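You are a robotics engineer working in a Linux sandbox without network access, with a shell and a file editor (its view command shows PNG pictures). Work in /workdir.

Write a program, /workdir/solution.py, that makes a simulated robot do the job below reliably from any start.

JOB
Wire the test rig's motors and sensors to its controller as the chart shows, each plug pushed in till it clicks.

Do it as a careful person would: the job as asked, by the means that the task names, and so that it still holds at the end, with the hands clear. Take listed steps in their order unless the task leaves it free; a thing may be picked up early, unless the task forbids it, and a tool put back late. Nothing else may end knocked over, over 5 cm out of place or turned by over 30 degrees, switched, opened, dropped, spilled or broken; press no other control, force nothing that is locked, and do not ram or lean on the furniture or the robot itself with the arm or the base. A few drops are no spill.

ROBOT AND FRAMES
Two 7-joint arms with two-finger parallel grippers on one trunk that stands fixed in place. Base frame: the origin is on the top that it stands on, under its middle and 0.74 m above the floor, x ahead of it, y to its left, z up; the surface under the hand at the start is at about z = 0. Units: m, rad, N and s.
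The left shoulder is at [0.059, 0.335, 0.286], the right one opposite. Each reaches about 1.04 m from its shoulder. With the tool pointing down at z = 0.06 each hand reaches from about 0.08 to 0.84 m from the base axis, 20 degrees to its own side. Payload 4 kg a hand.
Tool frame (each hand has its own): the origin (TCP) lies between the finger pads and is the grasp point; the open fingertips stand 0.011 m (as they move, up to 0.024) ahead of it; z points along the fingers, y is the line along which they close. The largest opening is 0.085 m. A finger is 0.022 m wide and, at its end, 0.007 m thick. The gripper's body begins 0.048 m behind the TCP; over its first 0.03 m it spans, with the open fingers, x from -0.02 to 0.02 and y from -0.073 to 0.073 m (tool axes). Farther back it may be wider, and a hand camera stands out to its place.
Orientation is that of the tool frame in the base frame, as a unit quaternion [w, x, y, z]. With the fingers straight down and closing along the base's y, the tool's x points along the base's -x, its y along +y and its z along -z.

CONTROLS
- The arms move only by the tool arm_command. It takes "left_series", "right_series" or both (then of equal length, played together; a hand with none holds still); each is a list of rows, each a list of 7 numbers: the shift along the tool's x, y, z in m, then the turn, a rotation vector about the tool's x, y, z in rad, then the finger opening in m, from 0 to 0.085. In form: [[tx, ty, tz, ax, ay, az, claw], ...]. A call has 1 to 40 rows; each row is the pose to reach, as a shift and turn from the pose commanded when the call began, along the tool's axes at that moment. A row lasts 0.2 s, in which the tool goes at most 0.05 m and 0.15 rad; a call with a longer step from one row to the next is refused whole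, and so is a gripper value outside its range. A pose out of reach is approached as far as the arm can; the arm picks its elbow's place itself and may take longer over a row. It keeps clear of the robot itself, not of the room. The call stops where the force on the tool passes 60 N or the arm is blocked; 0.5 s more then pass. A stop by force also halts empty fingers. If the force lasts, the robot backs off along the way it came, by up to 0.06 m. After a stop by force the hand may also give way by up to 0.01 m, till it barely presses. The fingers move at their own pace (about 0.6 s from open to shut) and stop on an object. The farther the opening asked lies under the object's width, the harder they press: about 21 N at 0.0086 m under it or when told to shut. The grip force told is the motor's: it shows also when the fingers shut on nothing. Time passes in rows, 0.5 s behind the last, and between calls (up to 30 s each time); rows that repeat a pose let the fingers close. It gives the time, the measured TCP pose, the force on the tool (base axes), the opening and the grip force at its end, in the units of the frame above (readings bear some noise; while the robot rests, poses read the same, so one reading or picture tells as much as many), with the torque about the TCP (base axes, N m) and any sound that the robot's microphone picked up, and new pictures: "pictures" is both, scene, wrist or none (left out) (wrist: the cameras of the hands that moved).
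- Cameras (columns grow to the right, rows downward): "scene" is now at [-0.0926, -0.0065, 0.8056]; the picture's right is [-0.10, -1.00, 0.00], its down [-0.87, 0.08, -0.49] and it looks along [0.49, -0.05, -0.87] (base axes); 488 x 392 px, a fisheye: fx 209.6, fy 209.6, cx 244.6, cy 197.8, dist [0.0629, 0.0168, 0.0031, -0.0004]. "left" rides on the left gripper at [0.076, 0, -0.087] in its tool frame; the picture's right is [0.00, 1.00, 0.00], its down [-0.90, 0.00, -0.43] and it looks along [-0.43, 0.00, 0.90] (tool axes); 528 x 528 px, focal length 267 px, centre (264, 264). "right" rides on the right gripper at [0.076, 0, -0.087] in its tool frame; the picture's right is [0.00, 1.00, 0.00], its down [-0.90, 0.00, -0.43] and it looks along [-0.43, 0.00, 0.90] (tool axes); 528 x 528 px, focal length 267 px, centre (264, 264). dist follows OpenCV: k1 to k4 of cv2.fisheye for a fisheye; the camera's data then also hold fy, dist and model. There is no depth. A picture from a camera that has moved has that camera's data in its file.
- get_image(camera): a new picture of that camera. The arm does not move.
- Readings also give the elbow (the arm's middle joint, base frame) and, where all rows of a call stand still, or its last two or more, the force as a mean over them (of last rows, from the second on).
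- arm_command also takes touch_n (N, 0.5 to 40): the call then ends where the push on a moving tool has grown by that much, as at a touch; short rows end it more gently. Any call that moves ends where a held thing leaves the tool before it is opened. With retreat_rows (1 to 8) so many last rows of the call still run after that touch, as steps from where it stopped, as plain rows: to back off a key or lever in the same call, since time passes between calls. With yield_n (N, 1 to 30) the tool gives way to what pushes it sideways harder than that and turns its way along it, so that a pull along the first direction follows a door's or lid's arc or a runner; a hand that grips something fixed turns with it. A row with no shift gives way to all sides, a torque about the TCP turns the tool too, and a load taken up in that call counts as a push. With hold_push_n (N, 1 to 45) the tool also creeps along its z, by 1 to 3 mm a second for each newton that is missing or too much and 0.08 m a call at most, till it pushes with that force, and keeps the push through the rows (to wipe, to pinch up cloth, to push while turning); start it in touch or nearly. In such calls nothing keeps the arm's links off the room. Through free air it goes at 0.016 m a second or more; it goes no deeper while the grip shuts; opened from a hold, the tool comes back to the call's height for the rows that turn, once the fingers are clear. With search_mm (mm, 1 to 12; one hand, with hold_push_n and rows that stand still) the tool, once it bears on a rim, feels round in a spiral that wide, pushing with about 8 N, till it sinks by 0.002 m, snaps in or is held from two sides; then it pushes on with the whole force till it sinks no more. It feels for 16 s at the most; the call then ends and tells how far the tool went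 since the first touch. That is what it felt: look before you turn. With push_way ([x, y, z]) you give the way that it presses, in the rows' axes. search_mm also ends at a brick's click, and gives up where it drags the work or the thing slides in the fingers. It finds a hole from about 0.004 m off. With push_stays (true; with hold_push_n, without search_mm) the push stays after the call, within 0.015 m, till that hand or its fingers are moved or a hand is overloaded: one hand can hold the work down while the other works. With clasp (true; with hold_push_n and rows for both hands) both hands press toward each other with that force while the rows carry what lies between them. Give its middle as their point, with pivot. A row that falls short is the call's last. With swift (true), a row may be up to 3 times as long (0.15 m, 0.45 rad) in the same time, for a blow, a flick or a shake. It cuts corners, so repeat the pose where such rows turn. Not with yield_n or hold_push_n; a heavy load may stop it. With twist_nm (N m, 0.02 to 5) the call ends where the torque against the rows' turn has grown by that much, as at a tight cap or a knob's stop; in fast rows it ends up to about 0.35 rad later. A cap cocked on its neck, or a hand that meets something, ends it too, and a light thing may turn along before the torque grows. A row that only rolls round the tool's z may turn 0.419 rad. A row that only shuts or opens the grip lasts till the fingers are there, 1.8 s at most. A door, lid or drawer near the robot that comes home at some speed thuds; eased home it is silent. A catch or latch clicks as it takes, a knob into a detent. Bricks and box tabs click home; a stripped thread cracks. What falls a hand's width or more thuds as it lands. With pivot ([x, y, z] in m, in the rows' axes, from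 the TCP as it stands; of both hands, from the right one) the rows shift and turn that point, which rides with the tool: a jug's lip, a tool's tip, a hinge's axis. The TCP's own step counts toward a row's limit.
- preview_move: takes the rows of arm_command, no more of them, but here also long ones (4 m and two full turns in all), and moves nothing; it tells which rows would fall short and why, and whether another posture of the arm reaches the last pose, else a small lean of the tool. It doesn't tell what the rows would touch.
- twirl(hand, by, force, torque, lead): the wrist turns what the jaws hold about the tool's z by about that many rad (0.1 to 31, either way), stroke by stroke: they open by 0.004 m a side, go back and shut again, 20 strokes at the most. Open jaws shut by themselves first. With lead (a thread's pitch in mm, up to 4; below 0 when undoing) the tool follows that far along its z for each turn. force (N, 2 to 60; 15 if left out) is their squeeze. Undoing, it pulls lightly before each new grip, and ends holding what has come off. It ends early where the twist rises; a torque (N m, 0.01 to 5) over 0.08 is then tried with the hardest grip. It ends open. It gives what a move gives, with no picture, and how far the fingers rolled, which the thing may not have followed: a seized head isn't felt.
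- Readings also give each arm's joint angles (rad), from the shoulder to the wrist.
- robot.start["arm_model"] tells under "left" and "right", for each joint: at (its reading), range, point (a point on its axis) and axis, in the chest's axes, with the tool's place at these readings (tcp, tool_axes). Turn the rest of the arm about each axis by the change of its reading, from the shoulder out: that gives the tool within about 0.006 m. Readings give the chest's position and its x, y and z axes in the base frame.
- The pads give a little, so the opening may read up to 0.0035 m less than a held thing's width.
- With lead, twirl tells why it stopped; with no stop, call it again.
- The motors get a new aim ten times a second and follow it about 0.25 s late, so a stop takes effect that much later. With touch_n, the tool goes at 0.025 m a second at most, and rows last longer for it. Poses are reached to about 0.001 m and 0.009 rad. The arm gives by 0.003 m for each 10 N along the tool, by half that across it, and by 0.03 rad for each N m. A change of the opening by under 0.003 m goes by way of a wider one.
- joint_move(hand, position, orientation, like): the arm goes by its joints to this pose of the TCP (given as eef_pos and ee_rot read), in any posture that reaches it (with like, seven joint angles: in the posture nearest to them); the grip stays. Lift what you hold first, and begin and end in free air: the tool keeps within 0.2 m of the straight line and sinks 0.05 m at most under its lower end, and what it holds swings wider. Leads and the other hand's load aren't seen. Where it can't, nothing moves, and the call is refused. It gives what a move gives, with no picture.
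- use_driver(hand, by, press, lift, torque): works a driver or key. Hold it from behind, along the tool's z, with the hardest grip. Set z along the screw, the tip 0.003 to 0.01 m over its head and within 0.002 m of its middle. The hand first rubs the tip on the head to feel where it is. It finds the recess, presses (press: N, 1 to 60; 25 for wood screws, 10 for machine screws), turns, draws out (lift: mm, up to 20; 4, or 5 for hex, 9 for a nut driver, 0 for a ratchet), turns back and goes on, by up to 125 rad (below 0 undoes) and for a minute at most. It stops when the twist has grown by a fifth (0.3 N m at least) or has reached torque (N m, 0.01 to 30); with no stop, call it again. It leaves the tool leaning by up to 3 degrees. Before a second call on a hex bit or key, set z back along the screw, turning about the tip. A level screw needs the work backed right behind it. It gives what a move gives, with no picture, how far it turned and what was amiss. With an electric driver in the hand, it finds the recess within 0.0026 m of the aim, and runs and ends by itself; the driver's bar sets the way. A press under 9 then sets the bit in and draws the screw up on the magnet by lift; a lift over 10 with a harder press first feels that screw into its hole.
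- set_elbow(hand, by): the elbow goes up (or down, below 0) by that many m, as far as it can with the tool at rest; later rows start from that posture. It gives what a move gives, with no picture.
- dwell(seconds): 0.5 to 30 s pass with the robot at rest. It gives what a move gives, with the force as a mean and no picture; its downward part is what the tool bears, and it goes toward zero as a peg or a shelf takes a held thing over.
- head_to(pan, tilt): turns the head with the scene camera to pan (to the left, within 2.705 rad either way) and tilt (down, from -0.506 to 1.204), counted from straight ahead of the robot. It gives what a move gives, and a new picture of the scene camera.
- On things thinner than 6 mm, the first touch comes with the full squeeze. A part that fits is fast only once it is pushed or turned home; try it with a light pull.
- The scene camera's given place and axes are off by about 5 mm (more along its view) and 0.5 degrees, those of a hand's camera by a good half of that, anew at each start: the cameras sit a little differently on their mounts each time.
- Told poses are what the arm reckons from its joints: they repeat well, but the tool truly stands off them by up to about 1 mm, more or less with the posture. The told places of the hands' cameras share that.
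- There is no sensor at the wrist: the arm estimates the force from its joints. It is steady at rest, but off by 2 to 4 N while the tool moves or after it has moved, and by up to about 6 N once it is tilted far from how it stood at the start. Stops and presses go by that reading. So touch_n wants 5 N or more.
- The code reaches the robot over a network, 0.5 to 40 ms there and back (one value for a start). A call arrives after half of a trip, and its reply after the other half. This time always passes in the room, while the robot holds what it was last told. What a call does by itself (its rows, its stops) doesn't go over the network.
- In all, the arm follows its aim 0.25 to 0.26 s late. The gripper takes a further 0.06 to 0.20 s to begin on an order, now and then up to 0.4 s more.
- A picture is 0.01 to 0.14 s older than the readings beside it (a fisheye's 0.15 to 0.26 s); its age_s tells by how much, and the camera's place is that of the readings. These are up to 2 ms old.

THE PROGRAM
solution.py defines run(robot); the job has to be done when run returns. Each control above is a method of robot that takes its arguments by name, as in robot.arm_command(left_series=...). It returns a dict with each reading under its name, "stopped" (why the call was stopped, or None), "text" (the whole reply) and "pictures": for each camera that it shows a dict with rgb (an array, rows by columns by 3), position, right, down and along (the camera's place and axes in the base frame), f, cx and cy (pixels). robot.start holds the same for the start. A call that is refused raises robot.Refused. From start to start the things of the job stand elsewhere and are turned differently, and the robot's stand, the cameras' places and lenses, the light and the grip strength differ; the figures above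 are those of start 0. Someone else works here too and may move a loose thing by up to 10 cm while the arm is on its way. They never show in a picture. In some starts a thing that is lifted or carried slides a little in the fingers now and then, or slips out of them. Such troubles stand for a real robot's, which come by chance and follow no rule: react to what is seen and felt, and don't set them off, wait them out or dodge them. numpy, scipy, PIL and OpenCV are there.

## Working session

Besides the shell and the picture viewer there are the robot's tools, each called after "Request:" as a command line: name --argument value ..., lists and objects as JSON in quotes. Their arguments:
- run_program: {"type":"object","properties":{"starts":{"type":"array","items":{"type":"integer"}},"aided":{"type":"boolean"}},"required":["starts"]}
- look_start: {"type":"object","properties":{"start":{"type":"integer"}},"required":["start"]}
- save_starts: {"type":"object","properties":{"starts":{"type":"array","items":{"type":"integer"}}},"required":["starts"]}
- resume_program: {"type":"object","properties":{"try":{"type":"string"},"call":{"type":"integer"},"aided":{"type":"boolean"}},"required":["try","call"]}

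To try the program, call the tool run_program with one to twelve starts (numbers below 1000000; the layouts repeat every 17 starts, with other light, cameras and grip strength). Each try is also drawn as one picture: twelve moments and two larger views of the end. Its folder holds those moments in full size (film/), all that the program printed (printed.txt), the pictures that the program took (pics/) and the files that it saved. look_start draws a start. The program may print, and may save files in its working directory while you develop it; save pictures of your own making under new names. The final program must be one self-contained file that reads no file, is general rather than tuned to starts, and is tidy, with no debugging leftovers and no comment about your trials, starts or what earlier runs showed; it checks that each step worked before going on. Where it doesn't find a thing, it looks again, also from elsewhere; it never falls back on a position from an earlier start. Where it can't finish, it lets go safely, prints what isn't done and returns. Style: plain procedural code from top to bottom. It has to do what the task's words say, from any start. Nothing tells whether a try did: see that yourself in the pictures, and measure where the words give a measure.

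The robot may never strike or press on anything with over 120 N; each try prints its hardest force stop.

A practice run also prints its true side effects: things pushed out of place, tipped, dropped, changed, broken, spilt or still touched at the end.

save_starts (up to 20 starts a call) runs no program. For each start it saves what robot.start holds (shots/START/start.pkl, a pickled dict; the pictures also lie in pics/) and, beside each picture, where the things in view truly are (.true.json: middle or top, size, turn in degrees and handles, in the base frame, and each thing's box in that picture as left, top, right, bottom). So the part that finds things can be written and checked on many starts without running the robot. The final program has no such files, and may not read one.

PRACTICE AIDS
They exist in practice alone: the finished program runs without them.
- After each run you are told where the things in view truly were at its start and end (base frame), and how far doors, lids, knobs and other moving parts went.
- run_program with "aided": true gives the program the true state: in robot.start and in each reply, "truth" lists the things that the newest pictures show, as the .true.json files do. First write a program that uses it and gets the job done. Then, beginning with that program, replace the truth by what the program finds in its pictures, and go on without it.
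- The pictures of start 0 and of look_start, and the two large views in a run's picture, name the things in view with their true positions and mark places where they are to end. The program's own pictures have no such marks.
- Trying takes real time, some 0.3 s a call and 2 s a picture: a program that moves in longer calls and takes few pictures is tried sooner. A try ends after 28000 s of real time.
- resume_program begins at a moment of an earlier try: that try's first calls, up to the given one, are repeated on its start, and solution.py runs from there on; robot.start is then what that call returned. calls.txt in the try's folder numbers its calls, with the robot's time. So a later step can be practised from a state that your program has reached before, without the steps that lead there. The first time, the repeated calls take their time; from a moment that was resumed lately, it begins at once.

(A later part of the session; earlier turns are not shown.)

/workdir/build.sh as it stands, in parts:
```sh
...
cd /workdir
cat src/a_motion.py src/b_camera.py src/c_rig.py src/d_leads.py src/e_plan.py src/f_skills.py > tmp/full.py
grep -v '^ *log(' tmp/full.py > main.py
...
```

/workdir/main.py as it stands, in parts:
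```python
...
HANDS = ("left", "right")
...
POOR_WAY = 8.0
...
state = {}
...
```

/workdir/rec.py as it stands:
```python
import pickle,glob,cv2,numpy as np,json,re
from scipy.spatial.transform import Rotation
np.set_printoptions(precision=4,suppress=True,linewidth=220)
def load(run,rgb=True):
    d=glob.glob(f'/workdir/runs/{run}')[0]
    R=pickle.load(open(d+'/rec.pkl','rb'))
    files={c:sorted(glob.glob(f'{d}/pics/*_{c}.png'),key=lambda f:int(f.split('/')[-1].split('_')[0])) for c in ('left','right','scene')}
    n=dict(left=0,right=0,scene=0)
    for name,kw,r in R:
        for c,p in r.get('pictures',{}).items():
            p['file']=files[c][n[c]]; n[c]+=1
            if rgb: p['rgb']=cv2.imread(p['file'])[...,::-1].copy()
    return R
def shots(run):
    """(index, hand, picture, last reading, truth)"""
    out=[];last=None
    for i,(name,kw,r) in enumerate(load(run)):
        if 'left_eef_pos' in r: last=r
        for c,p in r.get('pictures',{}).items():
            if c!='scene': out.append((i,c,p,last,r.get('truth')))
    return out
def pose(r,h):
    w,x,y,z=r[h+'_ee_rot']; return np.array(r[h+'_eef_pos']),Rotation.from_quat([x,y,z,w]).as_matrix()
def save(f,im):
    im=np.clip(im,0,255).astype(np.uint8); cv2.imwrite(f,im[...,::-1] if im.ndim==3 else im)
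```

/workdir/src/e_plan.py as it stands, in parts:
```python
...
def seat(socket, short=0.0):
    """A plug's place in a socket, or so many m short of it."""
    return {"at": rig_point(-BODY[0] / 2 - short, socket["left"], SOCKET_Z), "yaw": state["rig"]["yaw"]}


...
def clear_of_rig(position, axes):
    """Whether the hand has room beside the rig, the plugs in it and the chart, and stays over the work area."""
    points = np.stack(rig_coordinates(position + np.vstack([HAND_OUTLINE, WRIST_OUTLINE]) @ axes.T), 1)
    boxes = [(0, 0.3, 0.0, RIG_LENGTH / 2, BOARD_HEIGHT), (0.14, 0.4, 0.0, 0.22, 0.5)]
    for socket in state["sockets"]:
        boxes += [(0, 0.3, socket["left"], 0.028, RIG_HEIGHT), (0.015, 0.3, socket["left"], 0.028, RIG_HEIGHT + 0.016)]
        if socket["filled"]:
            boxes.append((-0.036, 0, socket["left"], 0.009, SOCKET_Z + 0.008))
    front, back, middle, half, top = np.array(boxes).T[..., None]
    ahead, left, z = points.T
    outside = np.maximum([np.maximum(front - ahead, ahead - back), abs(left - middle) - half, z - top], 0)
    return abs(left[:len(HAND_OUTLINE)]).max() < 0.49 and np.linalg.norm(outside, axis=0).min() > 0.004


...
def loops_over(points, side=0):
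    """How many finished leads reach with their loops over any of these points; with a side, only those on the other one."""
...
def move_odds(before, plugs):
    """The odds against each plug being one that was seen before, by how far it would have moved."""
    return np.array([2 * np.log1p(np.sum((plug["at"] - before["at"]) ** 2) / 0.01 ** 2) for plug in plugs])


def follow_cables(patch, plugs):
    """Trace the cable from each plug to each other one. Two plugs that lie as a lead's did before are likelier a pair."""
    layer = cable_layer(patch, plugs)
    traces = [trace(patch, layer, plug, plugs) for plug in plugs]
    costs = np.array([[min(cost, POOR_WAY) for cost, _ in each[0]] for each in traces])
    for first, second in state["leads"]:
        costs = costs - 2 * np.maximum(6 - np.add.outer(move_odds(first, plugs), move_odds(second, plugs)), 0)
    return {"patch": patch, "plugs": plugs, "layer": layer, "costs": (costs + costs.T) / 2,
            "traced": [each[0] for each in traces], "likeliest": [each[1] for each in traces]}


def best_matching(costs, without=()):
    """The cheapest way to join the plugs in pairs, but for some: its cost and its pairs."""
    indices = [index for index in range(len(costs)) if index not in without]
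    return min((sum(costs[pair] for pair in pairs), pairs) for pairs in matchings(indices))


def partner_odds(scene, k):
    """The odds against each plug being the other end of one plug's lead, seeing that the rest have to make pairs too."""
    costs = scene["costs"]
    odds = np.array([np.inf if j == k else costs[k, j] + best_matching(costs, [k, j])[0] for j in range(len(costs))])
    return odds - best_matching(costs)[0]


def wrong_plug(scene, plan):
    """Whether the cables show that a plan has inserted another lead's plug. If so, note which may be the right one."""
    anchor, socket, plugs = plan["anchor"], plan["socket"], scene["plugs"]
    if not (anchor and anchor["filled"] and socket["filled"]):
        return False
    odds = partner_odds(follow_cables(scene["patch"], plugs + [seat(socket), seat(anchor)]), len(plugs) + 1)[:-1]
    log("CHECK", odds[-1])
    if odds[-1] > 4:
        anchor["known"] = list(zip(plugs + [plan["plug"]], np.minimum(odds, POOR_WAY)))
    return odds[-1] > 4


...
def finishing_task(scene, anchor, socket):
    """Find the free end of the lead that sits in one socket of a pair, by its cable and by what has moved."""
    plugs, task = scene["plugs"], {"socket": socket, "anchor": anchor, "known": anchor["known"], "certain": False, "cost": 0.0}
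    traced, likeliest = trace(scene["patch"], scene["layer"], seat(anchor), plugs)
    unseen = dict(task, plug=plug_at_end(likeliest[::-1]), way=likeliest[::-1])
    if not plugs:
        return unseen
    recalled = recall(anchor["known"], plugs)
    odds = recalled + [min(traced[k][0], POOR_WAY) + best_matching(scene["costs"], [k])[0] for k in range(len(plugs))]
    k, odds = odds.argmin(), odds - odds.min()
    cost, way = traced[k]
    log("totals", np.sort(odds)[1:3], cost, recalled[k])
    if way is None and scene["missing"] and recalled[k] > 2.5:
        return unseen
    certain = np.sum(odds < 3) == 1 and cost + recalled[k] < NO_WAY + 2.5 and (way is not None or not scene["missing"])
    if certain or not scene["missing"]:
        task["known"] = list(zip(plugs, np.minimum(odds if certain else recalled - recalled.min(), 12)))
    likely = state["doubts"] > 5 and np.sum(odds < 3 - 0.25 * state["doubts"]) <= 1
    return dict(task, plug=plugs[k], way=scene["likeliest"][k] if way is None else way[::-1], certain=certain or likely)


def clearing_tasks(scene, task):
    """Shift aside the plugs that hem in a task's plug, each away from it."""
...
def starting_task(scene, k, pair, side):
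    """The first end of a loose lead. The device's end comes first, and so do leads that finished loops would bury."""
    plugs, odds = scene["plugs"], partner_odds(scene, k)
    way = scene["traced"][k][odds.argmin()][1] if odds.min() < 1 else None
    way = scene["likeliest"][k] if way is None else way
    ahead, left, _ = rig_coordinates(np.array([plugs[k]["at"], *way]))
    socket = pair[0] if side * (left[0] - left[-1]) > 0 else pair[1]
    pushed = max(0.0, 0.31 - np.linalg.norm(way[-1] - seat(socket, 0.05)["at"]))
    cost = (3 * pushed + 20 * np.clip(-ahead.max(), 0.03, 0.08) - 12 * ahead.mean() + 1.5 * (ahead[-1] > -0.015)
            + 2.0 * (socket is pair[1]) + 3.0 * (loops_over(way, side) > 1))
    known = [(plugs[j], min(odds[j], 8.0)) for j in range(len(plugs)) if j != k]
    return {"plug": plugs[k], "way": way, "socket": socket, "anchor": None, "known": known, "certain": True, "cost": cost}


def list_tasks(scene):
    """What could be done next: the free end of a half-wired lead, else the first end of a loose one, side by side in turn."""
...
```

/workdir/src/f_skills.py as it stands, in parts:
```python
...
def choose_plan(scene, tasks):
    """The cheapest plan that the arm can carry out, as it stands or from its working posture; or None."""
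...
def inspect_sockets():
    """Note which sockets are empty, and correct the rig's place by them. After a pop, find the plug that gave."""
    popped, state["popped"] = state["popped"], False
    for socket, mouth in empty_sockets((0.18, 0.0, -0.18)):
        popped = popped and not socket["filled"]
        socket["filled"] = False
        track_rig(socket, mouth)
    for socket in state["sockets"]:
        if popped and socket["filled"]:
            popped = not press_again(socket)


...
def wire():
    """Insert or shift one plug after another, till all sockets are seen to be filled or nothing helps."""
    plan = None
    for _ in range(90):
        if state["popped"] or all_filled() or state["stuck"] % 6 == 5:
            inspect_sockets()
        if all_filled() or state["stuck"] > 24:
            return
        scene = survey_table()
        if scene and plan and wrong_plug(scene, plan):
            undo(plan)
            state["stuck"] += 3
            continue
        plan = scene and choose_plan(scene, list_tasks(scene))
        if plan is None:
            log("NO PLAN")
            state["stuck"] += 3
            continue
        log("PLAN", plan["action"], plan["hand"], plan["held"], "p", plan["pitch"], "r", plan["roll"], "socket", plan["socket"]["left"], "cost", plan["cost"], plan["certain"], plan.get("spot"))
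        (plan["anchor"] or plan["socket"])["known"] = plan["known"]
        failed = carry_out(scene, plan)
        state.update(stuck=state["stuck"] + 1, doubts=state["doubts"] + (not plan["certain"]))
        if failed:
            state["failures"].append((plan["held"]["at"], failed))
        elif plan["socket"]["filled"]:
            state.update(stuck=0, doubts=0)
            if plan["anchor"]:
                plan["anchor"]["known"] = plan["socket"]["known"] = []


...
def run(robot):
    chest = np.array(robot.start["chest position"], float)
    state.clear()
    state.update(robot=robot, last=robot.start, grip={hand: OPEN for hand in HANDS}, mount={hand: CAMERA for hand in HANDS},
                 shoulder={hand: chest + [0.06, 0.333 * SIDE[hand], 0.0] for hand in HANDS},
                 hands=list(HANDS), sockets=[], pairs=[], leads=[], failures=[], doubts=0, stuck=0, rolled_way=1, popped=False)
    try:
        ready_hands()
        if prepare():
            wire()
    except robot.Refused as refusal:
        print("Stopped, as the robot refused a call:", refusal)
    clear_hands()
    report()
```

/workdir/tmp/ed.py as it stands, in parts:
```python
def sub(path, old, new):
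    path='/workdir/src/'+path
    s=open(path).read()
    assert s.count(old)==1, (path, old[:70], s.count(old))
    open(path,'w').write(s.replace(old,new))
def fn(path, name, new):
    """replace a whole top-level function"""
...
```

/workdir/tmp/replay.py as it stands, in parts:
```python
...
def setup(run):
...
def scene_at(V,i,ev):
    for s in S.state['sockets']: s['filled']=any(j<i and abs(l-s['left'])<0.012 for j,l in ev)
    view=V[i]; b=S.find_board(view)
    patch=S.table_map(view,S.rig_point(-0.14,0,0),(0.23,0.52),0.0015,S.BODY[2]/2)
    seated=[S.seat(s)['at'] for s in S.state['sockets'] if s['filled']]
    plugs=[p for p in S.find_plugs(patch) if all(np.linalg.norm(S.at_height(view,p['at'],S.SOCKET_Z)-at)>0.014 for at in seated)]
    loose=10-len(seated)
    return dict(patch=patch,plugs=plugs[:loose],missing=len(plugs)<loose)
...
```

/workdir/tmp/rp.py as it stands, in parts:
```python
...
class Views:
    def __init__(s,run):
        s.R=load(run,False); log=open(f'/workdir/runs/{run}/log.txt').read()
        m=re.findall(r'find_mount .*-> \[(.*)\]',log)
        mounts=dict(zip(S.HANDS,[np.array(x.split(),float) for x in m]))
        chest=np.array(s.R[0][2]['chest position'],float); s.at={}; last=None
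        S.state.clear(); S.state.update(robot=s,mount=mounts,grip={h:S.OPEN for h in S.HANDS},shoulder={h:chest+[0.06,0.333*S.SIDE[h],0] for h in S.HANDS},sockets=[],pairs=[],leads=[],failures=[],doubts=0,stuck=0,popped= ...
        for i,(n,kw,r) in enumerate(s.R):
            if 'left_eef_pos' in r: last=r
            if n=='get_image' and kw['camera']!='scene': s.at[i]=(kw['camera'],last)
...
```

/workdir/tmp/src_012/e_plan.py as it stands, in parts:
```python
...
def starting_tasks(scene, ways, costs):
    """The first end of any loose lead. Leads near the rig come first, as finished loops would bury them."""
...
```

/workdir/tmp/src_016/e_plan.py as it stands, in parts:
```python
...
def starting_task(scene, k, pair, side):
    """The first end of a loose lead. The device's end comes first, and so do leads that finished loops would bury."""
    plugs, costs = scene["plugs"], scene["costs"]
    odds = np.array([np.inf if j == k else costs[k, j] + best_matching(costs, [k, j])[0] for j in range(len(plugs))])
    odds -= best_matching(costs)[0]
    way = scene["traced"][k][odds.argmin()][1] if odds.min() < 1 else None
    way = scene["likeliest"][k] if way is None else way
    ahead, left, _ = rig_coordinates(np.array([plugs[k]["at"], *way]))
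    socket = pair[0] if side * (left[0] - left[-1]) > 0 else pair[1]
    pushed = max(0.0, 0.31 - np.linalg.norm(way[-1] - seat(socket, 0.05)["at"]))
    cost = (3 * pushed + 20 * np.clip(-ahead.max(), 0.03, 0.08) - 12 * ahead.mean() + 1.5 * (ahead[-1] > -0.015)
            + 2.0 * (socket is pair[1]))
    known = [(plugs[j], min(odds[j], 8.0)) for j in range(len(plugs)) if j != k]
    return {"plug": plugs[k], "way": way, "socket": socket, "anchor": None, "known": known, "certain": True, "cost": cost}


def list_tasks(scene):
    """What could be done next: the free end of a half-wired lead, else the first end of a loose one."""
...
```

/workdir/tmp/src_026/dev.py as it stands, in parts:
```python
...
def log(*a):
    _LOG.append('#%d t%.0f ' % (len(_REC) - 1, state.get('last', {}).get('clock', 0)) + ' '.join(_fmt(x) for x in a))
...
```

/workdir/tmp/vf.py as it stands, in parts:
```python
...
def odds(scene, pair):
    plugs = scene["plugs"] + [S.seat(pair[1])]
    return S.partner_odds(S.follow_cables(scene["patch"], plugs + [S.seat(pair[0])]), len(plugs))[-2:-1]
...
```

View /workdir/tmp/g.png

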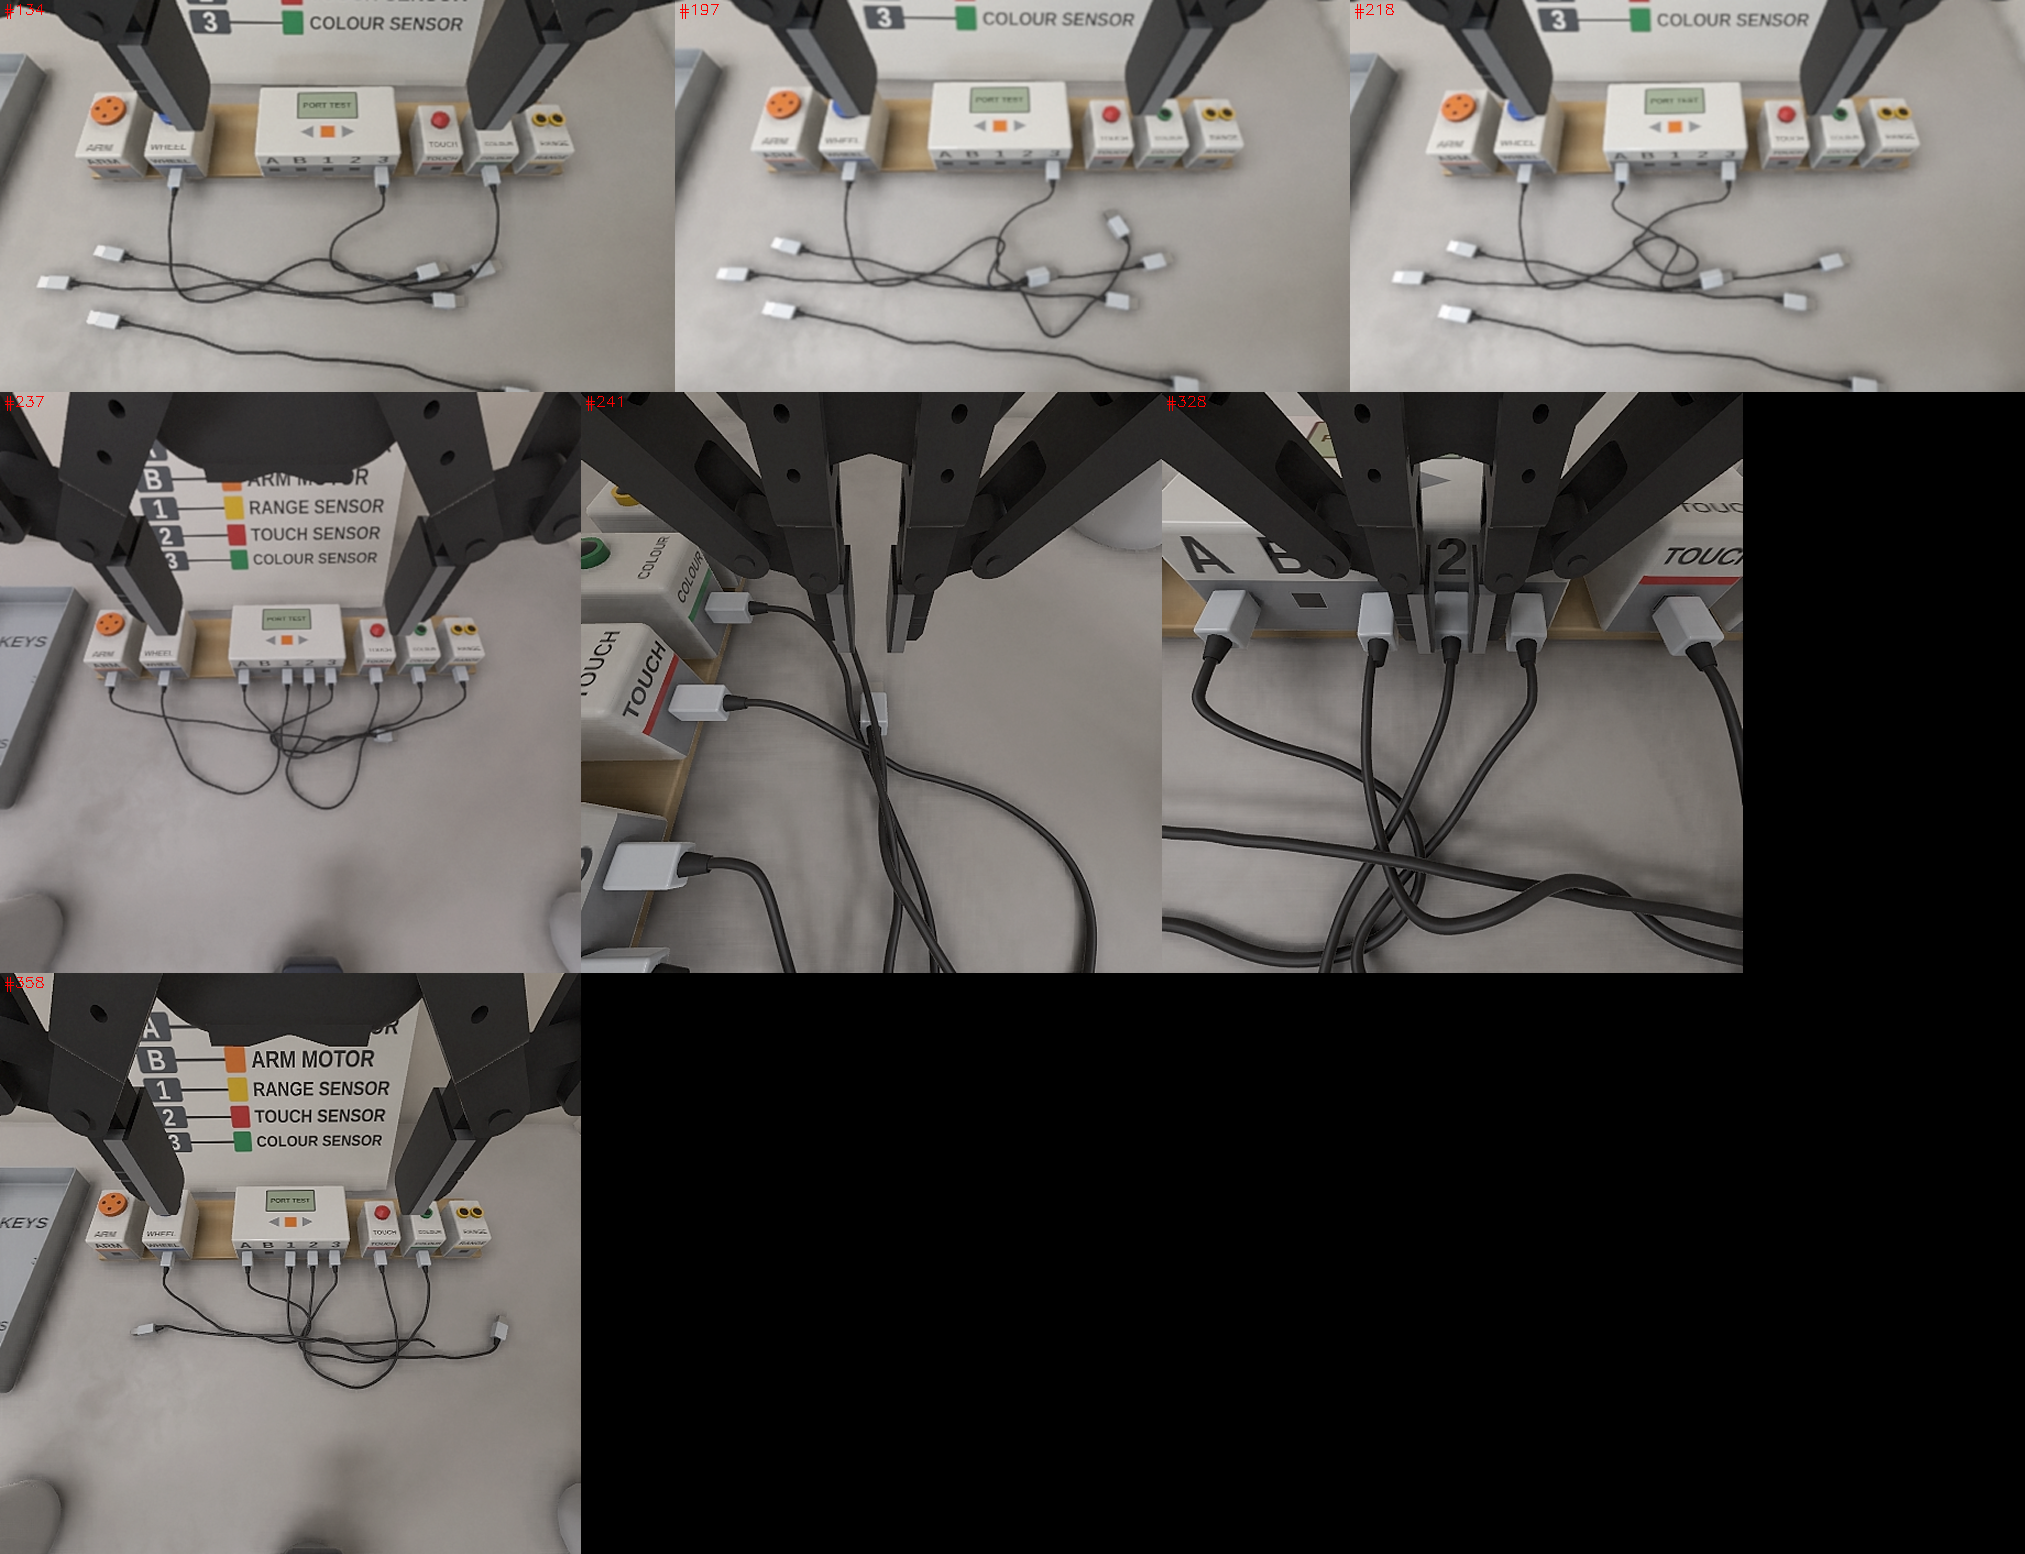

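```bash
cd /workdir && python3 - <<'EOF'
from rec import *
R=load('029_start166',False)
for i in (248,249,250):
    n,kw,r=R[i]; print(i,n,{k:(np.round(v,4).tolist() if 'series' in k and i==250 else v if 'series' not in k else len(v)) for k,v in kw.items()})
    print('  ',r['clock'],r['right_eef_pos'],r['right_joint angles'],r['right_elbow'],r['right_ft_force'],r['left_eef_pos'],r['left_joint angles'],r['left_elbow'])
print(R[250][2]['text'][:900])
for i in range(246,252):
    T=R[i][2].get('truth') or []
    print(i,[(t['centre'],t.get('size')) for t in T if t['name']=='lead plug' and t['centre'][2]<0.033 or t['name']=='lead plug' and abs(t['centre'][0]-0.3)<0.03])
EOF
grep -n "CHECK" runs/029_*/log.txt runs/028_*/log.txt | grep -v "CHECK 0.0" | cut -c1-100
```

```text
248 arm_command {'left_series': 16, 'touch_n': 10}
   501.9 [0.5504, -0.2397, 0.5811] [-0.059, 0.042, -0.389, 1.168, -2.902, -1.271, -0.321] [0.075, -0.3372, 0.7059] [0.7, 0.6, -0.1] [0.2992, -0.0469, 0.0566] [0.698, 0.674, -0.419, 1.925, -2.672, -0.541, -0.188] [0.263, 0.167, 0.6161]
249 arm_command {'left_series': 3, 'touch_n': 10}
   503.8 [0.5504, -0.2397, 0.5811] [-0.059, 0.042, -0.387, 1.168, -2.902, -1.271, -0.319] [0.075, -0.3372, 0.7059] [1.0, 0.3, -0.6] [0.3009, -0.075, 0.0573] [0.737, 0.71, -0.426, 1.838, -2.676, -0.599, -0.206] [0.266, 0.1509, 0.6071]
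250 arm_command {'left_series': [[0.0003, -0.0, 0.0032, 0.0002, 0.0053, 0.0, 0.0], [0.0006, -0.0, 0.0064, 0.0003, 0.0105, 0.0, 0.0], [0.001, -0.0, 0.011, 0.0003, 0.0105, 0.0, 0.0], [0.0014, -0.0, 0.0156, 0.0003, 0.0105, 0.0, 0.0], [0.0018, -0.0, 0.0202, 0.0003, 0.0105, 0.0, 0.0], [0.0023, -0.0, 0.0248, 0.0003, 0.0105, 0.0, 0.0]], 'touch_n': 9}
   506.2 [-0.8846, -0.4684, 0.2274] [0.504, -1.431, -1.95, 0.981, -2.962, 0.572, -0.747] [-0.301, -0.5421, 0.338] [7.1, -38.1, -35.9] [0.2969, -0.0741, 0.0285] [0.78, 0.768, -0.386, 1.838, -2.639, -0.562, -0.25] [0.271, 0.13, 0.5899]
clock: 506.2
left_eef_pos: [0.2969, -0.0741, 0.0285]
left_ee_rot: [0.03, 0.578, 0.815, -0.017]
left_ft_force: [-0.2, -1.8, -0.5]
left_ft_torque: [0.03, -0.04, 0.04]
left_finger_gap: 0.0077
left_grip_force: 26.7
left_joint angles: [0.78, 0.768, -0.386, 1.838, -2.639, -0.562, -0.25]
left_elbow: [0.271, 0.13, 0.5899]
right_eef_pos: [-0.8846, -0.4684, 0.2274]
right_ee_rot: [-0.138, 0.697, 0.264, -0.653]
right_ft_force: [7.1, -38.1, -35.9]
right_ft_torque: [-0.41, 3.6, -3.32]
right_finger_gap: 0.0
right_grip_force: 0.1
right_joint angles: [0.504, -1.431, -1.95, 0.981, -2.962, 0.572, -0.747]
right_elbow: [-0.301, -0.5421, 0.338]
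left joints allow a turn about the tool's z of: [3.84, -3.142]
the right forearm leant on something, up to 141 N
chest position: [-0.0003, 0.0013, 0.2858]
chest axes: [[1.0, -0.0028, 0.0008], [0.0028, 1.0, -0.0018], [-0.0008, 0.0018, 1.0]]
head pan, tilt: [-0.424, 0.93
246 [([0.302, -0.12, 0.009], [0.015, 0.013, 0.047])]
247 [([0.299, -0.121, 0.009], [0.015, 0.013, 0.047])]
248 [([0.307, -0.074, 0.035], [0.015, 0.013, 0.047])]
249 [([0.309, -0.102, 0.035], [0.015, 0.013, 0.047])]
250 [([0.288, -0.101, -0.033], [0.015, 0.013, 0.047])]
251 [([0.284, -0.117, -0.033], [0.015, 0.013, 0.047])]
runs/029_start190/log.txt:173:#342 t670 CHECK 0.2618
runs/029_start207/log.txt:99:#183 t370 CHECK 6.1750
runs/028_start156/log.txt:155:#330 t637 CHECK 9.2338
runs/028_start157/log.txt:82:#157 t318 CHECK 0.1735
```

```bash
cd /workdir && python3 - <<'EOF'
import re,glob,collections
N={.265:'ARM',.185:'WHL',.066:'WHL',.033:'ARM',0:'RNG',-.033:'TCH',-.066:'COL',-.135:'TCH',-.2:'COL',-.265:'RNG'}
out=collections.defaultdict(list)
for d in sorted(glob.glob('runs/02[3-9]_start*')):
    if d.startswith('runs/027') or d.startswith('runs/025'): continue
    L=open(d+'/log.txt').read(); order=[]; cnt=collections.Counter(); sn=collections.Counter()
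    for l in L.split('\n'):
        m=re.match(r'#(\d+) t\d+ PLAN.* socket (\S+)',l)
        if m:
            cur=N[min(N,key=lambda k:abs(k-float(m.group(2))))]; cnt[cur]+=1
            if cur not in order: order.append(cur)
        if 'carry stopped' in l or 'heard: pop' in l: sn[cur]+=1
    s=int(d.split('start')[1]); out[s%17].append('%d:'%s+' '.join('%s%d%s'%(o[0],cnt[o],'!'*min(sn[o],4)) for o in order))
for k in sorted(out): print(k,' | '.join(out[k]))
EOF
```

```text
0 102:W2 C2 A2 T2 R2 | 136:W2 C4 T2 R3 A6 | 153:C2 W10! A3 T2 R2 | 170:W2 C2 A2 T2 R2 | 187:C2 W3 T2 A2 R2
1 103:W3 C2 T2 A2 R2
2 104:W2 C2 T2 A2 R2 | 138:W3 C2 T2 A2 R2 | 155:W2 C2 T2 A2 R2 | 172:W2 C2 T2 A3 R2
3 105:C4 W7!! T2 A2 R4 | 139:C17! W2 T4! A2 R5! | 156:C7 W28!!!! T8! A3 R2 | 173:C4 W6!! T4! A2 R2 | 190:C5 W11!!! T2 A2 R2 | 207:C11!! W4!! T2 A2 R2 | 224:C3 W3 T2 A2 R2
4 106: | 157:C3 W3 T6! R3! A3 | 174:C6 W3 T4! A5 R2
5 90:C5 W4 T2 A3 R2 | 141:C4 W2 T2 A3 R2
6 91:C2 W2 T2 R2 A2 | 108:C2 W2 T2 R2 A2 | 159:C2 W2 T2 R2 A2
7 92:C3! W2 T2 A2 R5! | 109:C3! W2 T2 A2 R3 | 160:C10! W3 T2 A4 R4 | 177:C3! W3 T2 A2 R4
8 93:W3 C2 T2 R2 A4! | 144:W3 C2 T4 R2 A4 | 161:W3 C2 T2 R2 A4!
9 94:C2 W2 T6 A2 R2 | 94:C2 W2 T6 A2 R2 | 145:C2 W2 T5 A2 R2
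10 95:C7 W5 T4 A2 R4 | 112:C1 | 129:C3 W2 T8! A2 R2 | 146:C3 W2 T9!!! A2 R6 | 163:C3 W2 T2 A2 R2
11 96:C2 W2 T2 A2 R3! | 130:C2 W5! T3 A2 R3
12 97:C2 W2 T2 R2 A3 | 114:C2 W2 T2 R2 A3 | 148:C2 W2 T2 R2 A3 | 165:C2 W2 T2 A3 R2
13 98:C2 W2 T2 R2 A9 | 115:C2 W2 T2 R2 A4 | 132:C2 W2 T2 R2 A7 | 149:C2 W2 T2 R2 A7 | 166:C2 W2 T2 R8 A8!!!! | 183:C2 W2 T2 R2 A9!
14 99:C3 W2 T6! A2 R2 | 116:C3 W2 T6 R2 A2 | 133:C3 W4 T3 A2 R2 | 150:C3 W6! T2 A2 R2
15 117:C3 W2 T2 A3 R2 | 151:C3 W2 T5! A2 R2
16 101:C2 W2 T4 A2 R2 | 135:C2 W2 T2 A2 R2
```

```bash
cd /workdir/tmp && cat > st.py <<'EOF'
# st.py RUN... : costs of the starting tasks at each start of a lead
from replay import *
ims=[]
for run in sys.argv[1:]:
    run,*which=run.split(':'); which=[int(w) for w in which]
    V,ov,ev=setup(run); S.would_reach=lambda *a:True; S.park=lambda h:None; S.log=lambda *a:None
    firsts=[[i for i in ov if i<ev[0][0]][-1]]+[[i for i in ov if i>ev[n][0]][0] for n in (1,3,5,7)]
    for n,i in enumerate(firsts[:max(which)+1]):
        if n not in which and n+1 not in which: continue
        sc=scene_at(V,i,ev); ts=S.list_tasks(sc)
        if n not in which: continue
        p=S.choose_plan(sc,ts); print(run,i,'->',p['action'],'s %.3f'%p['socket']['left'],p['plug']['at'][:2].round(3),'%.1f'%p['cost'])
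        print('    ',' | '.join('%.2f (%.2f %.2f) %.1f'%(t['socket']['left'],*t['plug']['at'][:2],t['cost']) for t in sorted(ts,key=lambda t:t['cost'])[:5]))
        ims.append(np.ascontiguousarray(V[i]['rgb'][::-1,::-1,::-1][130:440,10:520]).astype(np.uint8))
while len(ims)%4: ims.append(ims[0]*0)
cv2.imwrite('g.png',np.vstack([np.hstack(ims[k:k+4]) for k in range(0,len(ims),4)]))
EOF
OMP_NUM_THREADS=1 python3 st.py 029_start166:0:1:2:3 029_start183:3:4 029_start207:1 029_start224:1 028_start161:3 028_start159:3 028_start148:3 028_start153:1
```

```text
029_start166 27 -> insert s -0.201 [ 0.351 -0.225] -0.0
     -0.20 (0.35 -0.23) -0.1 | 0.18 (0.32 0.21) 0.4 | -0.20 (0.29 -0.12) 1.1 | -0.20 (0.25 -0.22) 1.4 | 0.18 (0.27 0.31) 1.7
029_start166 76 -> insert s 0.184 [0.272 0.311] 1.7
     0.18 (0.27 0.31) 1.7 | 0.18 (0.25 0.22) 2.0 | 0.18 (0.21 0.18) 2.7 | 0.18 (0.16 0.28) 2.9 | -0.14 (0.29 -0.13) 2.9
029_start166 119 -> insert s -0.136 [ 0.252 -0.215] 3.6
     -0.14 (0.25 -0.22) 3.6 | -0.14 (0.21 -0.26) 3.9 | -0.14 (0.23 -0.15) 4.1 | 0.26 (0.24 0.22) 4.2 | 0.26 (0.21 0.18) 4.5
029_start166 164 -> insert s -0.266 [ 0.216 -0.255] 5.7
     -0.27 (0.22 -0.26) 5.7 | -0.27 (0.23 -0.15) 5.9 | 0.26 (0.21 0.18) 7.5 | 0.26 (0.16 0.28) 7.7 | -0.00 (0.21 0.18) 7.8
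029_start183 167 -> insert s -0.265 [ 0.215 -0.258] 5.7
     -0.27 (0.22 -0.26) 5.7 | -0.27 (0.23 -0.15) 5.9 | 0.27 (0.21 0.18) 7.5 | 0.27 (0.15 0.28) 7.7 | 0.00 (0.21 0.18) 7.8
029_start183 219 -> insert s 0.266 [0.167 0.201] 7.1
     0.27 (0.17 0.20) 7.1 | 0.03 (0.30 -0.21) 9.5
029_start207 96 -> shift s 0.187 [0.345 0.33 ] 1.3
     0.19 (0.34 0.33) 0.5 | -0.13 (0.27 -0.09) 1.6 | 0.19 (0.28 0.27) 1.8 | 0.19 (0.24 0.32) 2.1 | 0.07 (0.27 -0.09) 2.7
029_start224 93 -> shift s 0.183 [0.341 0.322] 1.3
     0.18 (0.34 0.32) 0.5 | -0.14 (0.27 -0.10) 1.8 | 0.18 (0.28 0.27) 1.8 | 0.18 (0.24 0.33) 2.1 | 0.06 (0.27 -0.10) 2.8
028_start161 205 -> insert s -0.263 [ 0.212 -0.319] 5.5
     -0.26 (0.23 -0.21) 5.4 | -0.26 (0.21 -0.32) 5.5 | 0.27 (0.24 0.23) 7.2 | 0.27 (0.20 0.12) 7.3 | 0.00 (0.20 0.12) 7.6
028_start159 174 -> insert s -0.265 [ 0.254 -0.349] 5.5
     -0.27 (0.25 -0.35) 5.5 | -0.27 (0.25 -0.16) 5.6 | 0.27 (0.18 0.08) 7.3 | 0.27 (0.20 0.28) 7.4 | 0.00 (0.18 0.08) 7.5
028_start148 195 -> insert s -0.266 [ 0.259 -0.002] 5.3
     0.27 (0.20 0.35) 5.0 | -0.27 (0.26 -0.00) 5.2 | -0.27 (0.14 -0.09) 6.2 | 0.27 (0.23 0.44) 7.0 | 0.03 (0.14 -0.09) 7.2
028_start153 82 -> insert s 0.188 [0.245 0.184] 1.8
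     0.19 (0.25 0.18) 1.6 | 0.19 (0.22 0.25) 1.9 | 0.19 (0.09 0.08) 2.5 | 0.19 (0.18 0.24) 2.7 | -0.13 (0.24 -0.26) 2.8
```

View /workdir/tmp/g.png

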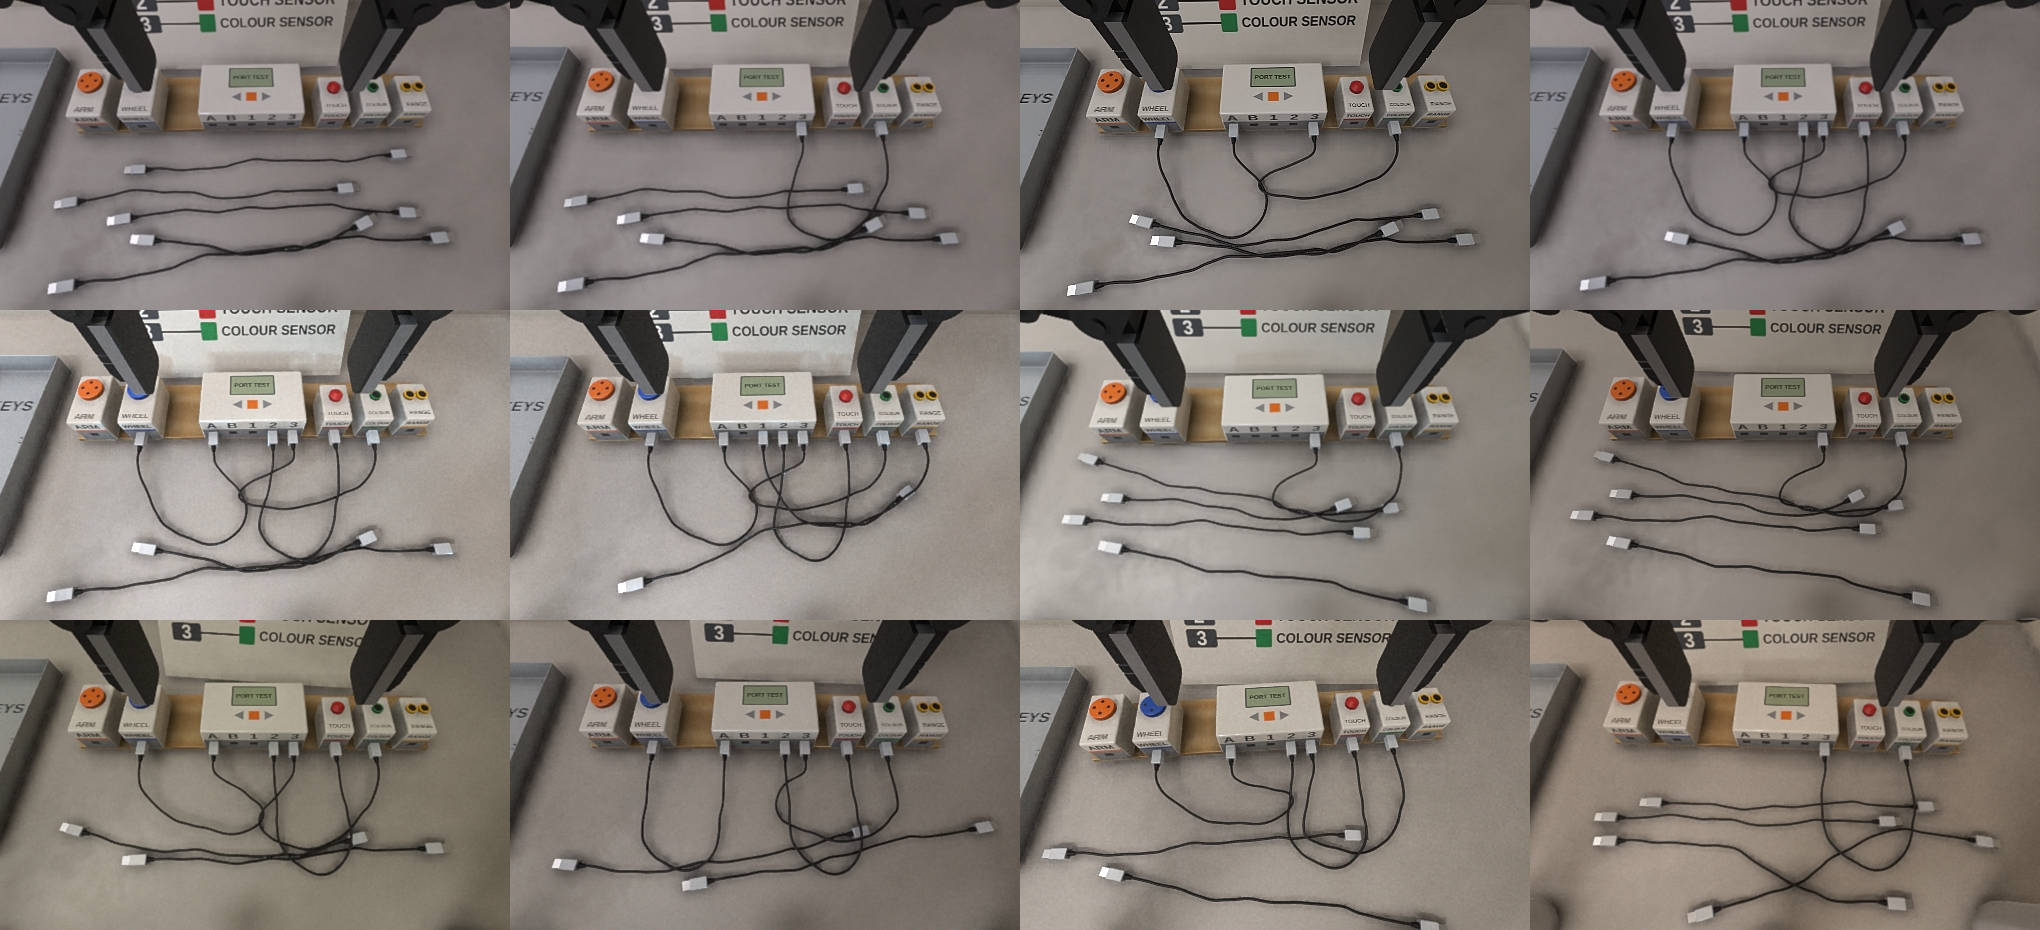

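```bash
cd /workdir/tmp && cp -r ../src src_029 && cat > e31.py <<'EOF'
from ed import *
P, F = 'e_plan.py', 'f_skills.py'
sub(P, '''    for first, second in state["leads"]:
        costs = costs - 2 * np.maximum(6 - np.add.outer(''', '''    for first, second, sure in state["leads"]:
        costs = costs - 2 * sure * np.maximum(6 - np.add.outer(''')
sub(P, '''    if odds[-1] > 4:
        anchor["known"] = list(zip(plugs + [plan["plug"]], np.minimum(odds, POOR_WAY)))
    return odds[-1] > 4
''', '''    wrong = odds[-1] > 4 + plan["margin"]
    if wrong:
        anchor["known"] = list(zip(plugs + [plan["plug"]], np.minimum(odds, POOR_WAY)))
    return wrong


def note_leads(scene):
    """Remember the loose leads, and the plugs that were dragged along with the lead just wired."""
    plugs, before = scene["plugs"], [plug for lead in state["leads"] for plug in lead[:2]]
    if len(plugs) < len(before):
        state["dragged"] += [plug for plug in plugs if move_odds(plug, before).min() > 4.6]
    state["leads"] = [(plugs[j], plugs[k], np.sum(partner_odds(scene, j) < 3) == 1) for j, k in best_matching(scene["costs"])[1]]


def note_fallen(socket):
    """A plug that has come out of a socket is the one that wasn't on the table before, and is no other lead's."""
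    fallen = seat(socket, 0.05)
    for each, other in state["pairs"] + [pair[::-1] for pair in state["pairs"]]:
        if other is socket:
            each["known"] = [(plug, POOR_WAY) for plug in state["loose"]] + [(fallen, 0.0)]
        elif each["known"]:
            each["known"] = each["known"] + [(fallen, POOR_WAY)]
    state["loose"].append(fallen)
''')
sub(P, '''    return dict(task, plug=plugs[k], way=scene["likeliest"][k] if way is None else way[::-1], certain=certain or likely)
''', '''    return dict(task, plug=plugs[k], way=scene["likeliest"][k] if way is None else way[::-1], certain=certain or likely,
                margin=np.delete(odds, k).min(initial=np.inf))
''')
sub(P, '''            + 2.0 * (socket is pair[1]) + 3.0 * (loops_over(way, side) > 1))
    known = [(plugs[j], min(odds[j], 8.0)) for j in range(len(plugs)) if j != k]
    return {"plug": plugs[k], "way": way, "socket": socket, "anchor": None, "known": known, "certain": True, "cost": cost}
''', '''            + 2.0 * (socket is pair[1]))
    dragged = all(move_odds(plugs[j], state["dragged"]).min(initial=np.inf) < 3 for j in (k, odds.argmin()))
    known = [(plugs[j], min(odds[j], POOR_WAY)) for j in range(len(plugs)) if j != k]
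    return {"plug": plugs[k], "way": way, "socket": socket, "anchor": None, "known": known, "certain": True, "cost": cost,
            "caught": int(loops_over(way, side) + dragged > 1)}
''')
fn(P, 'list_tasks', '''def starting_tasks(scene, side):
    """Ways to begin the next lead on one side, the sides in turn. A lead that is caught on the other side is left for it."""
    pairs = [(device, port) for device, port in state["pairs"] if side * (device["left"] - port["left"]) > 0]
    waiting = sorted((pair for pair in pairs if not pair[0]["filled"]), key=lambda pair: -side * pair[1]["left"])
    tasks = [starting_task(scene, k, pair, side) for pair in waiting[:1] for k in range(len(scene["plugs"]))]
    for task in tasks:
        task["cost"] += 1.2 * len(pairs) - 1.8 * len(waiting) + 3.0 * (task["caught"] > min(each["caught"] for each in tasks))
    return tasks


def list_tasks(scene):
    """What could be done next: the free end of a half-wired lead, else the first end of a loose one."""
    scene.update(follow_cables(scene["patch"], scene["plugs"]))
    begun = [pair if pair[0]["filled"] else pair[::-1] for pair in state["pairs"] if pair[0]["filled"] != pair[1]["filled"]]
    if begun:
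        tasks = [finishing_task(scene, *pair) for pair in begun]
        return tasks + [each for task in tasks for each in clearing_tasks(scene, task)]
    if not scene["missing"]:
        note_leads(scene)
    log("dragged", len(state["dragged"]))
    return starting_tasks(scene, 1) + starting_tasks(scene, -1)
''')
sub(F, '''        popped = popped and not socket["filled"]
        socket["filled"] = False
''', '''        if socket["filled"]:
            popped = socket["filled"] = False
            note_fallen(socket)
''')
sub(F, '''        state.update(stuck=state["stuck"] + 1, doubts=state["doubts"] + (not plan["certain"]))
''', '''        state.update(stuck=state["stuck"] + 1, doubts=state["doubts"] + (not plan["certain"]),
                     loose=[plug for plug in scene["plugs"] if not (plug is plan["plug"] and plan["socket"]["filled"])])
''')
sub(F, '''                 hands=list(HANDS), sockets=[], pairs=[], leads=[], failures=[], doubts=0, stuck=0, rolled_way=1, popped=False)''',
 '''                 hands=list(HANDS), sockets=[], pairs=[], leads=[], loose=[], dragged=[], failures=[],
                 doubts=0, stuck=0, rolled_way=1, popped=False)''')
EOF
python3 e31.py; sed -i 's/leads=\[\],failures/leads=[],loose=[],dragged=[],failures/' rp.py; cd ..; ./build.sh; sed -n '/^def pair_up/,/^$/p' src/c_rig.py; cd tmp
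sed -i 's/        if n not in which and n+1 not in which: continue/        if n<min(which)-1: continue/; s/^cv2.imwrite.*//; s/^while len(ims).*//' st.py
export OMP_NUM_THREADS=1; python3 st.py 029_start166:3 029_start207:1 029_start224:1 028_start153:1:2 028_start150:1:2 > st_a.txt 2>&1 &  python3 st.py 028_start161:3 026_start146:1:2 028_start157:1:2 028_start160:1:2 > st_b.txt 2>&1; wait; cat st_a.txt st_b.txt
```

```text
def pair_up(sockets, chart):
    """The (device, port) sockets that the chart's rows join, or [] if chart and rig don't agree."""
    if not chart or len(sockets) != 2 * len(chart):
        return []
    vivid = np.median([np.linalg.norm(socket["hue"]) for socket in sockets])
    devices = [socket for socket in sockets if np.linalg.norm(socket["hue"]) > vivid]
    ports = [socket for socket in sockets if np.linalg.norm(socket["hue"]) <= vivid]
    apart = np.array([[abs(np.angle(complex(*entry["hue"]) / complex(*device["hue"]))) for device in devices]
                      for entry in chart])
    alike = np.array([[entry["glyph"] @ port["glyph"] for port in ports] for entry in chart])
    rows, by_colour = linear_sum_assignment(apart ** 2)
    _, by_mark = linear_sum_assignment(-alike - 0.1 * np.eye(len(chart)))
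    if apart[rows, by_colour].max() > 0.5:
        return []
    return [(devices[d], ports[p]) for d, p in zip(by_colour, by_mark)]

029_start166 164 -> insert s 0.264 [0.214 0.177] 4.5
     0.26 (0.21 0.18) 4.5 | 0.26 (0.16 0.28) 4.7 | -0.27 (0.22 -0.26) 5.7 | -0.27 (0.23 -0.15) 5.9 | 0.03 (0.23 -0.15) 6.8
029_start207 96 -> insert s 0.187 [0.276 0.268] 1.8
     -0.13 (0.27 -0.09) 1.6 | 0.19 (0.28 0.27) 1.8 | 0.19 (0.24 0.32) 2.1 | 0.19 (0.20 0.25) 2.9 | -0.13 (0.26 -0.17) 3.0
029_start224 93 -> insert s 0.183 [0.275 0.274] 1.8
     -0.14 (0.27 -0.10) 1.8 | 0.18 (0.28 0.27) 1.8 | 0.18 (0.24 0.33) 2.1 | 0.18 (0.20 0.26) 2.9 | -0.14 (0.26 -0.17) 3.0
028_start153 82 -> insert s 0.188 [0.245 0.184] 1.8
     0.19 (0.25 0.18) 1.6 | 0.19 (0.22 0.25) 1.9 | 0.19 (0.09 0.08) 2.5 | 0.19 (0.18 0.24) 2.7 | -0.13 (0.24 -0.26) 2.8
028_start153 236 -> insert s 0.268 [0.23  0.322] 1.8
     0.27 (0.23 0.32) 1.8 | 0.04 (0.25 -0.02) 3.6 | -0.13 (0.18 -0.33) 3.8 | -0.13 (0.10 -0.18) 3.9 | -0.13 (0.25 -0.02) 4.0
028_start150 89 -> insert s 0.185 [0.31  0.042] 1.1
     0.18 (0.36 0.07) 0.7 | 0.18 (0.31 0.04) 1.1 | 0.18 (0.25 0.26) 2.3 | -0.14 (0.29 -0.36) 2.4 | -0.14 (0.35 -0.38) 2.7
028_start150 175 -> insert s -0.135 [ 0.239 -0.177] 3.7
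     -0.14 (0.24 -0.18) 3.7 | 0.27 (0.25 0.26) 4.3 | -0.14 (0.18 -0.24) 4.6 | 0.27 (0.13 0.20) 5.2 | -0.14 (0.28 -0.29) 5.4
028_start161 205 -> insert s 0.269 [0.238 0.227] 4.2
     0.27 (0.24 0.23) 4.2 | 0.27 (0.20 0.12) 4.3 | -0.26 (0.23 -0.21) 5.4 | -0.26 (0.21 -0.32) 5.5 | 0.04 (0.23 -0.21) 6.4
026_start146 95 -> insert s 0.189 [0.296 0.14 ] 0.8
     0.19 (0.30 0.14) 0.7 | 0.19 (0.27 0.24) 1.9 | -0.13 (0.30 -0.29) 1.9 | -0.13 (0.19 -0.19) 3.0 | 0.19 (0.14 0.20) 3.1
026_start146 140 -> insert s -0.132 [ 0.208 -0.187] 3.6
     -0.13 (0.21 -0.19) 3.2 | 0.27 (0.27 0.24) 3.8 | -0.13 (0.12 -0.24) 4.3 | 0.27 (0.14 0.20) 4.9 | -0.03 (0.27 0.24) 5.8
028_start157 90 -> shift s 0.187 [0.305 0.305] 0.8
     0.19 (0.30 0.31) -0.2 | -0.13 (0.30 -0.13) 0.9 | 0.19 (0.21 0.27) 1.6 | 0.19 (0.19 0.39) 2.2 | 0.07 (0.30 -0.13) 2.3
028_start157 157 -> insert s -0.133 [ 0.257 -0.161] 2.8
     -0.13 (0.26 -0.16) 2.8 | 0.27 (0.21 0.28) 3.4 | -0.13 (0.16 -0.05) 3.5 | -0.13 (0.14 -0.07) 4.0 | 0.27 (0.19 0.39) 4.1
028_start160 111 -> insert s -0.196 [ 0.24  -0.318] 1.2
     -0.20 (0.24 -0.32) 1.1 | -0.20 (0.21 -0.41) 1.1 | -0.20 (0.09 -0.22) 1.8 | -0.20 (0.17 -0.36) 2.3 | -0.06 (0.23 0.03) 3.4
028_start160 245 -> insert s -0.131 [ 0.096 -0.214] 3.7
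     -0.13 (0.21 -0.51) 3.6 | -0.13 (0.10 -0.21) 3.7 | -0.13 (0.17 -0.36) 4.1 | 0.27 (0.22 0.21) 4.3 | 0.27 (0.08 0.07) 4.7
```

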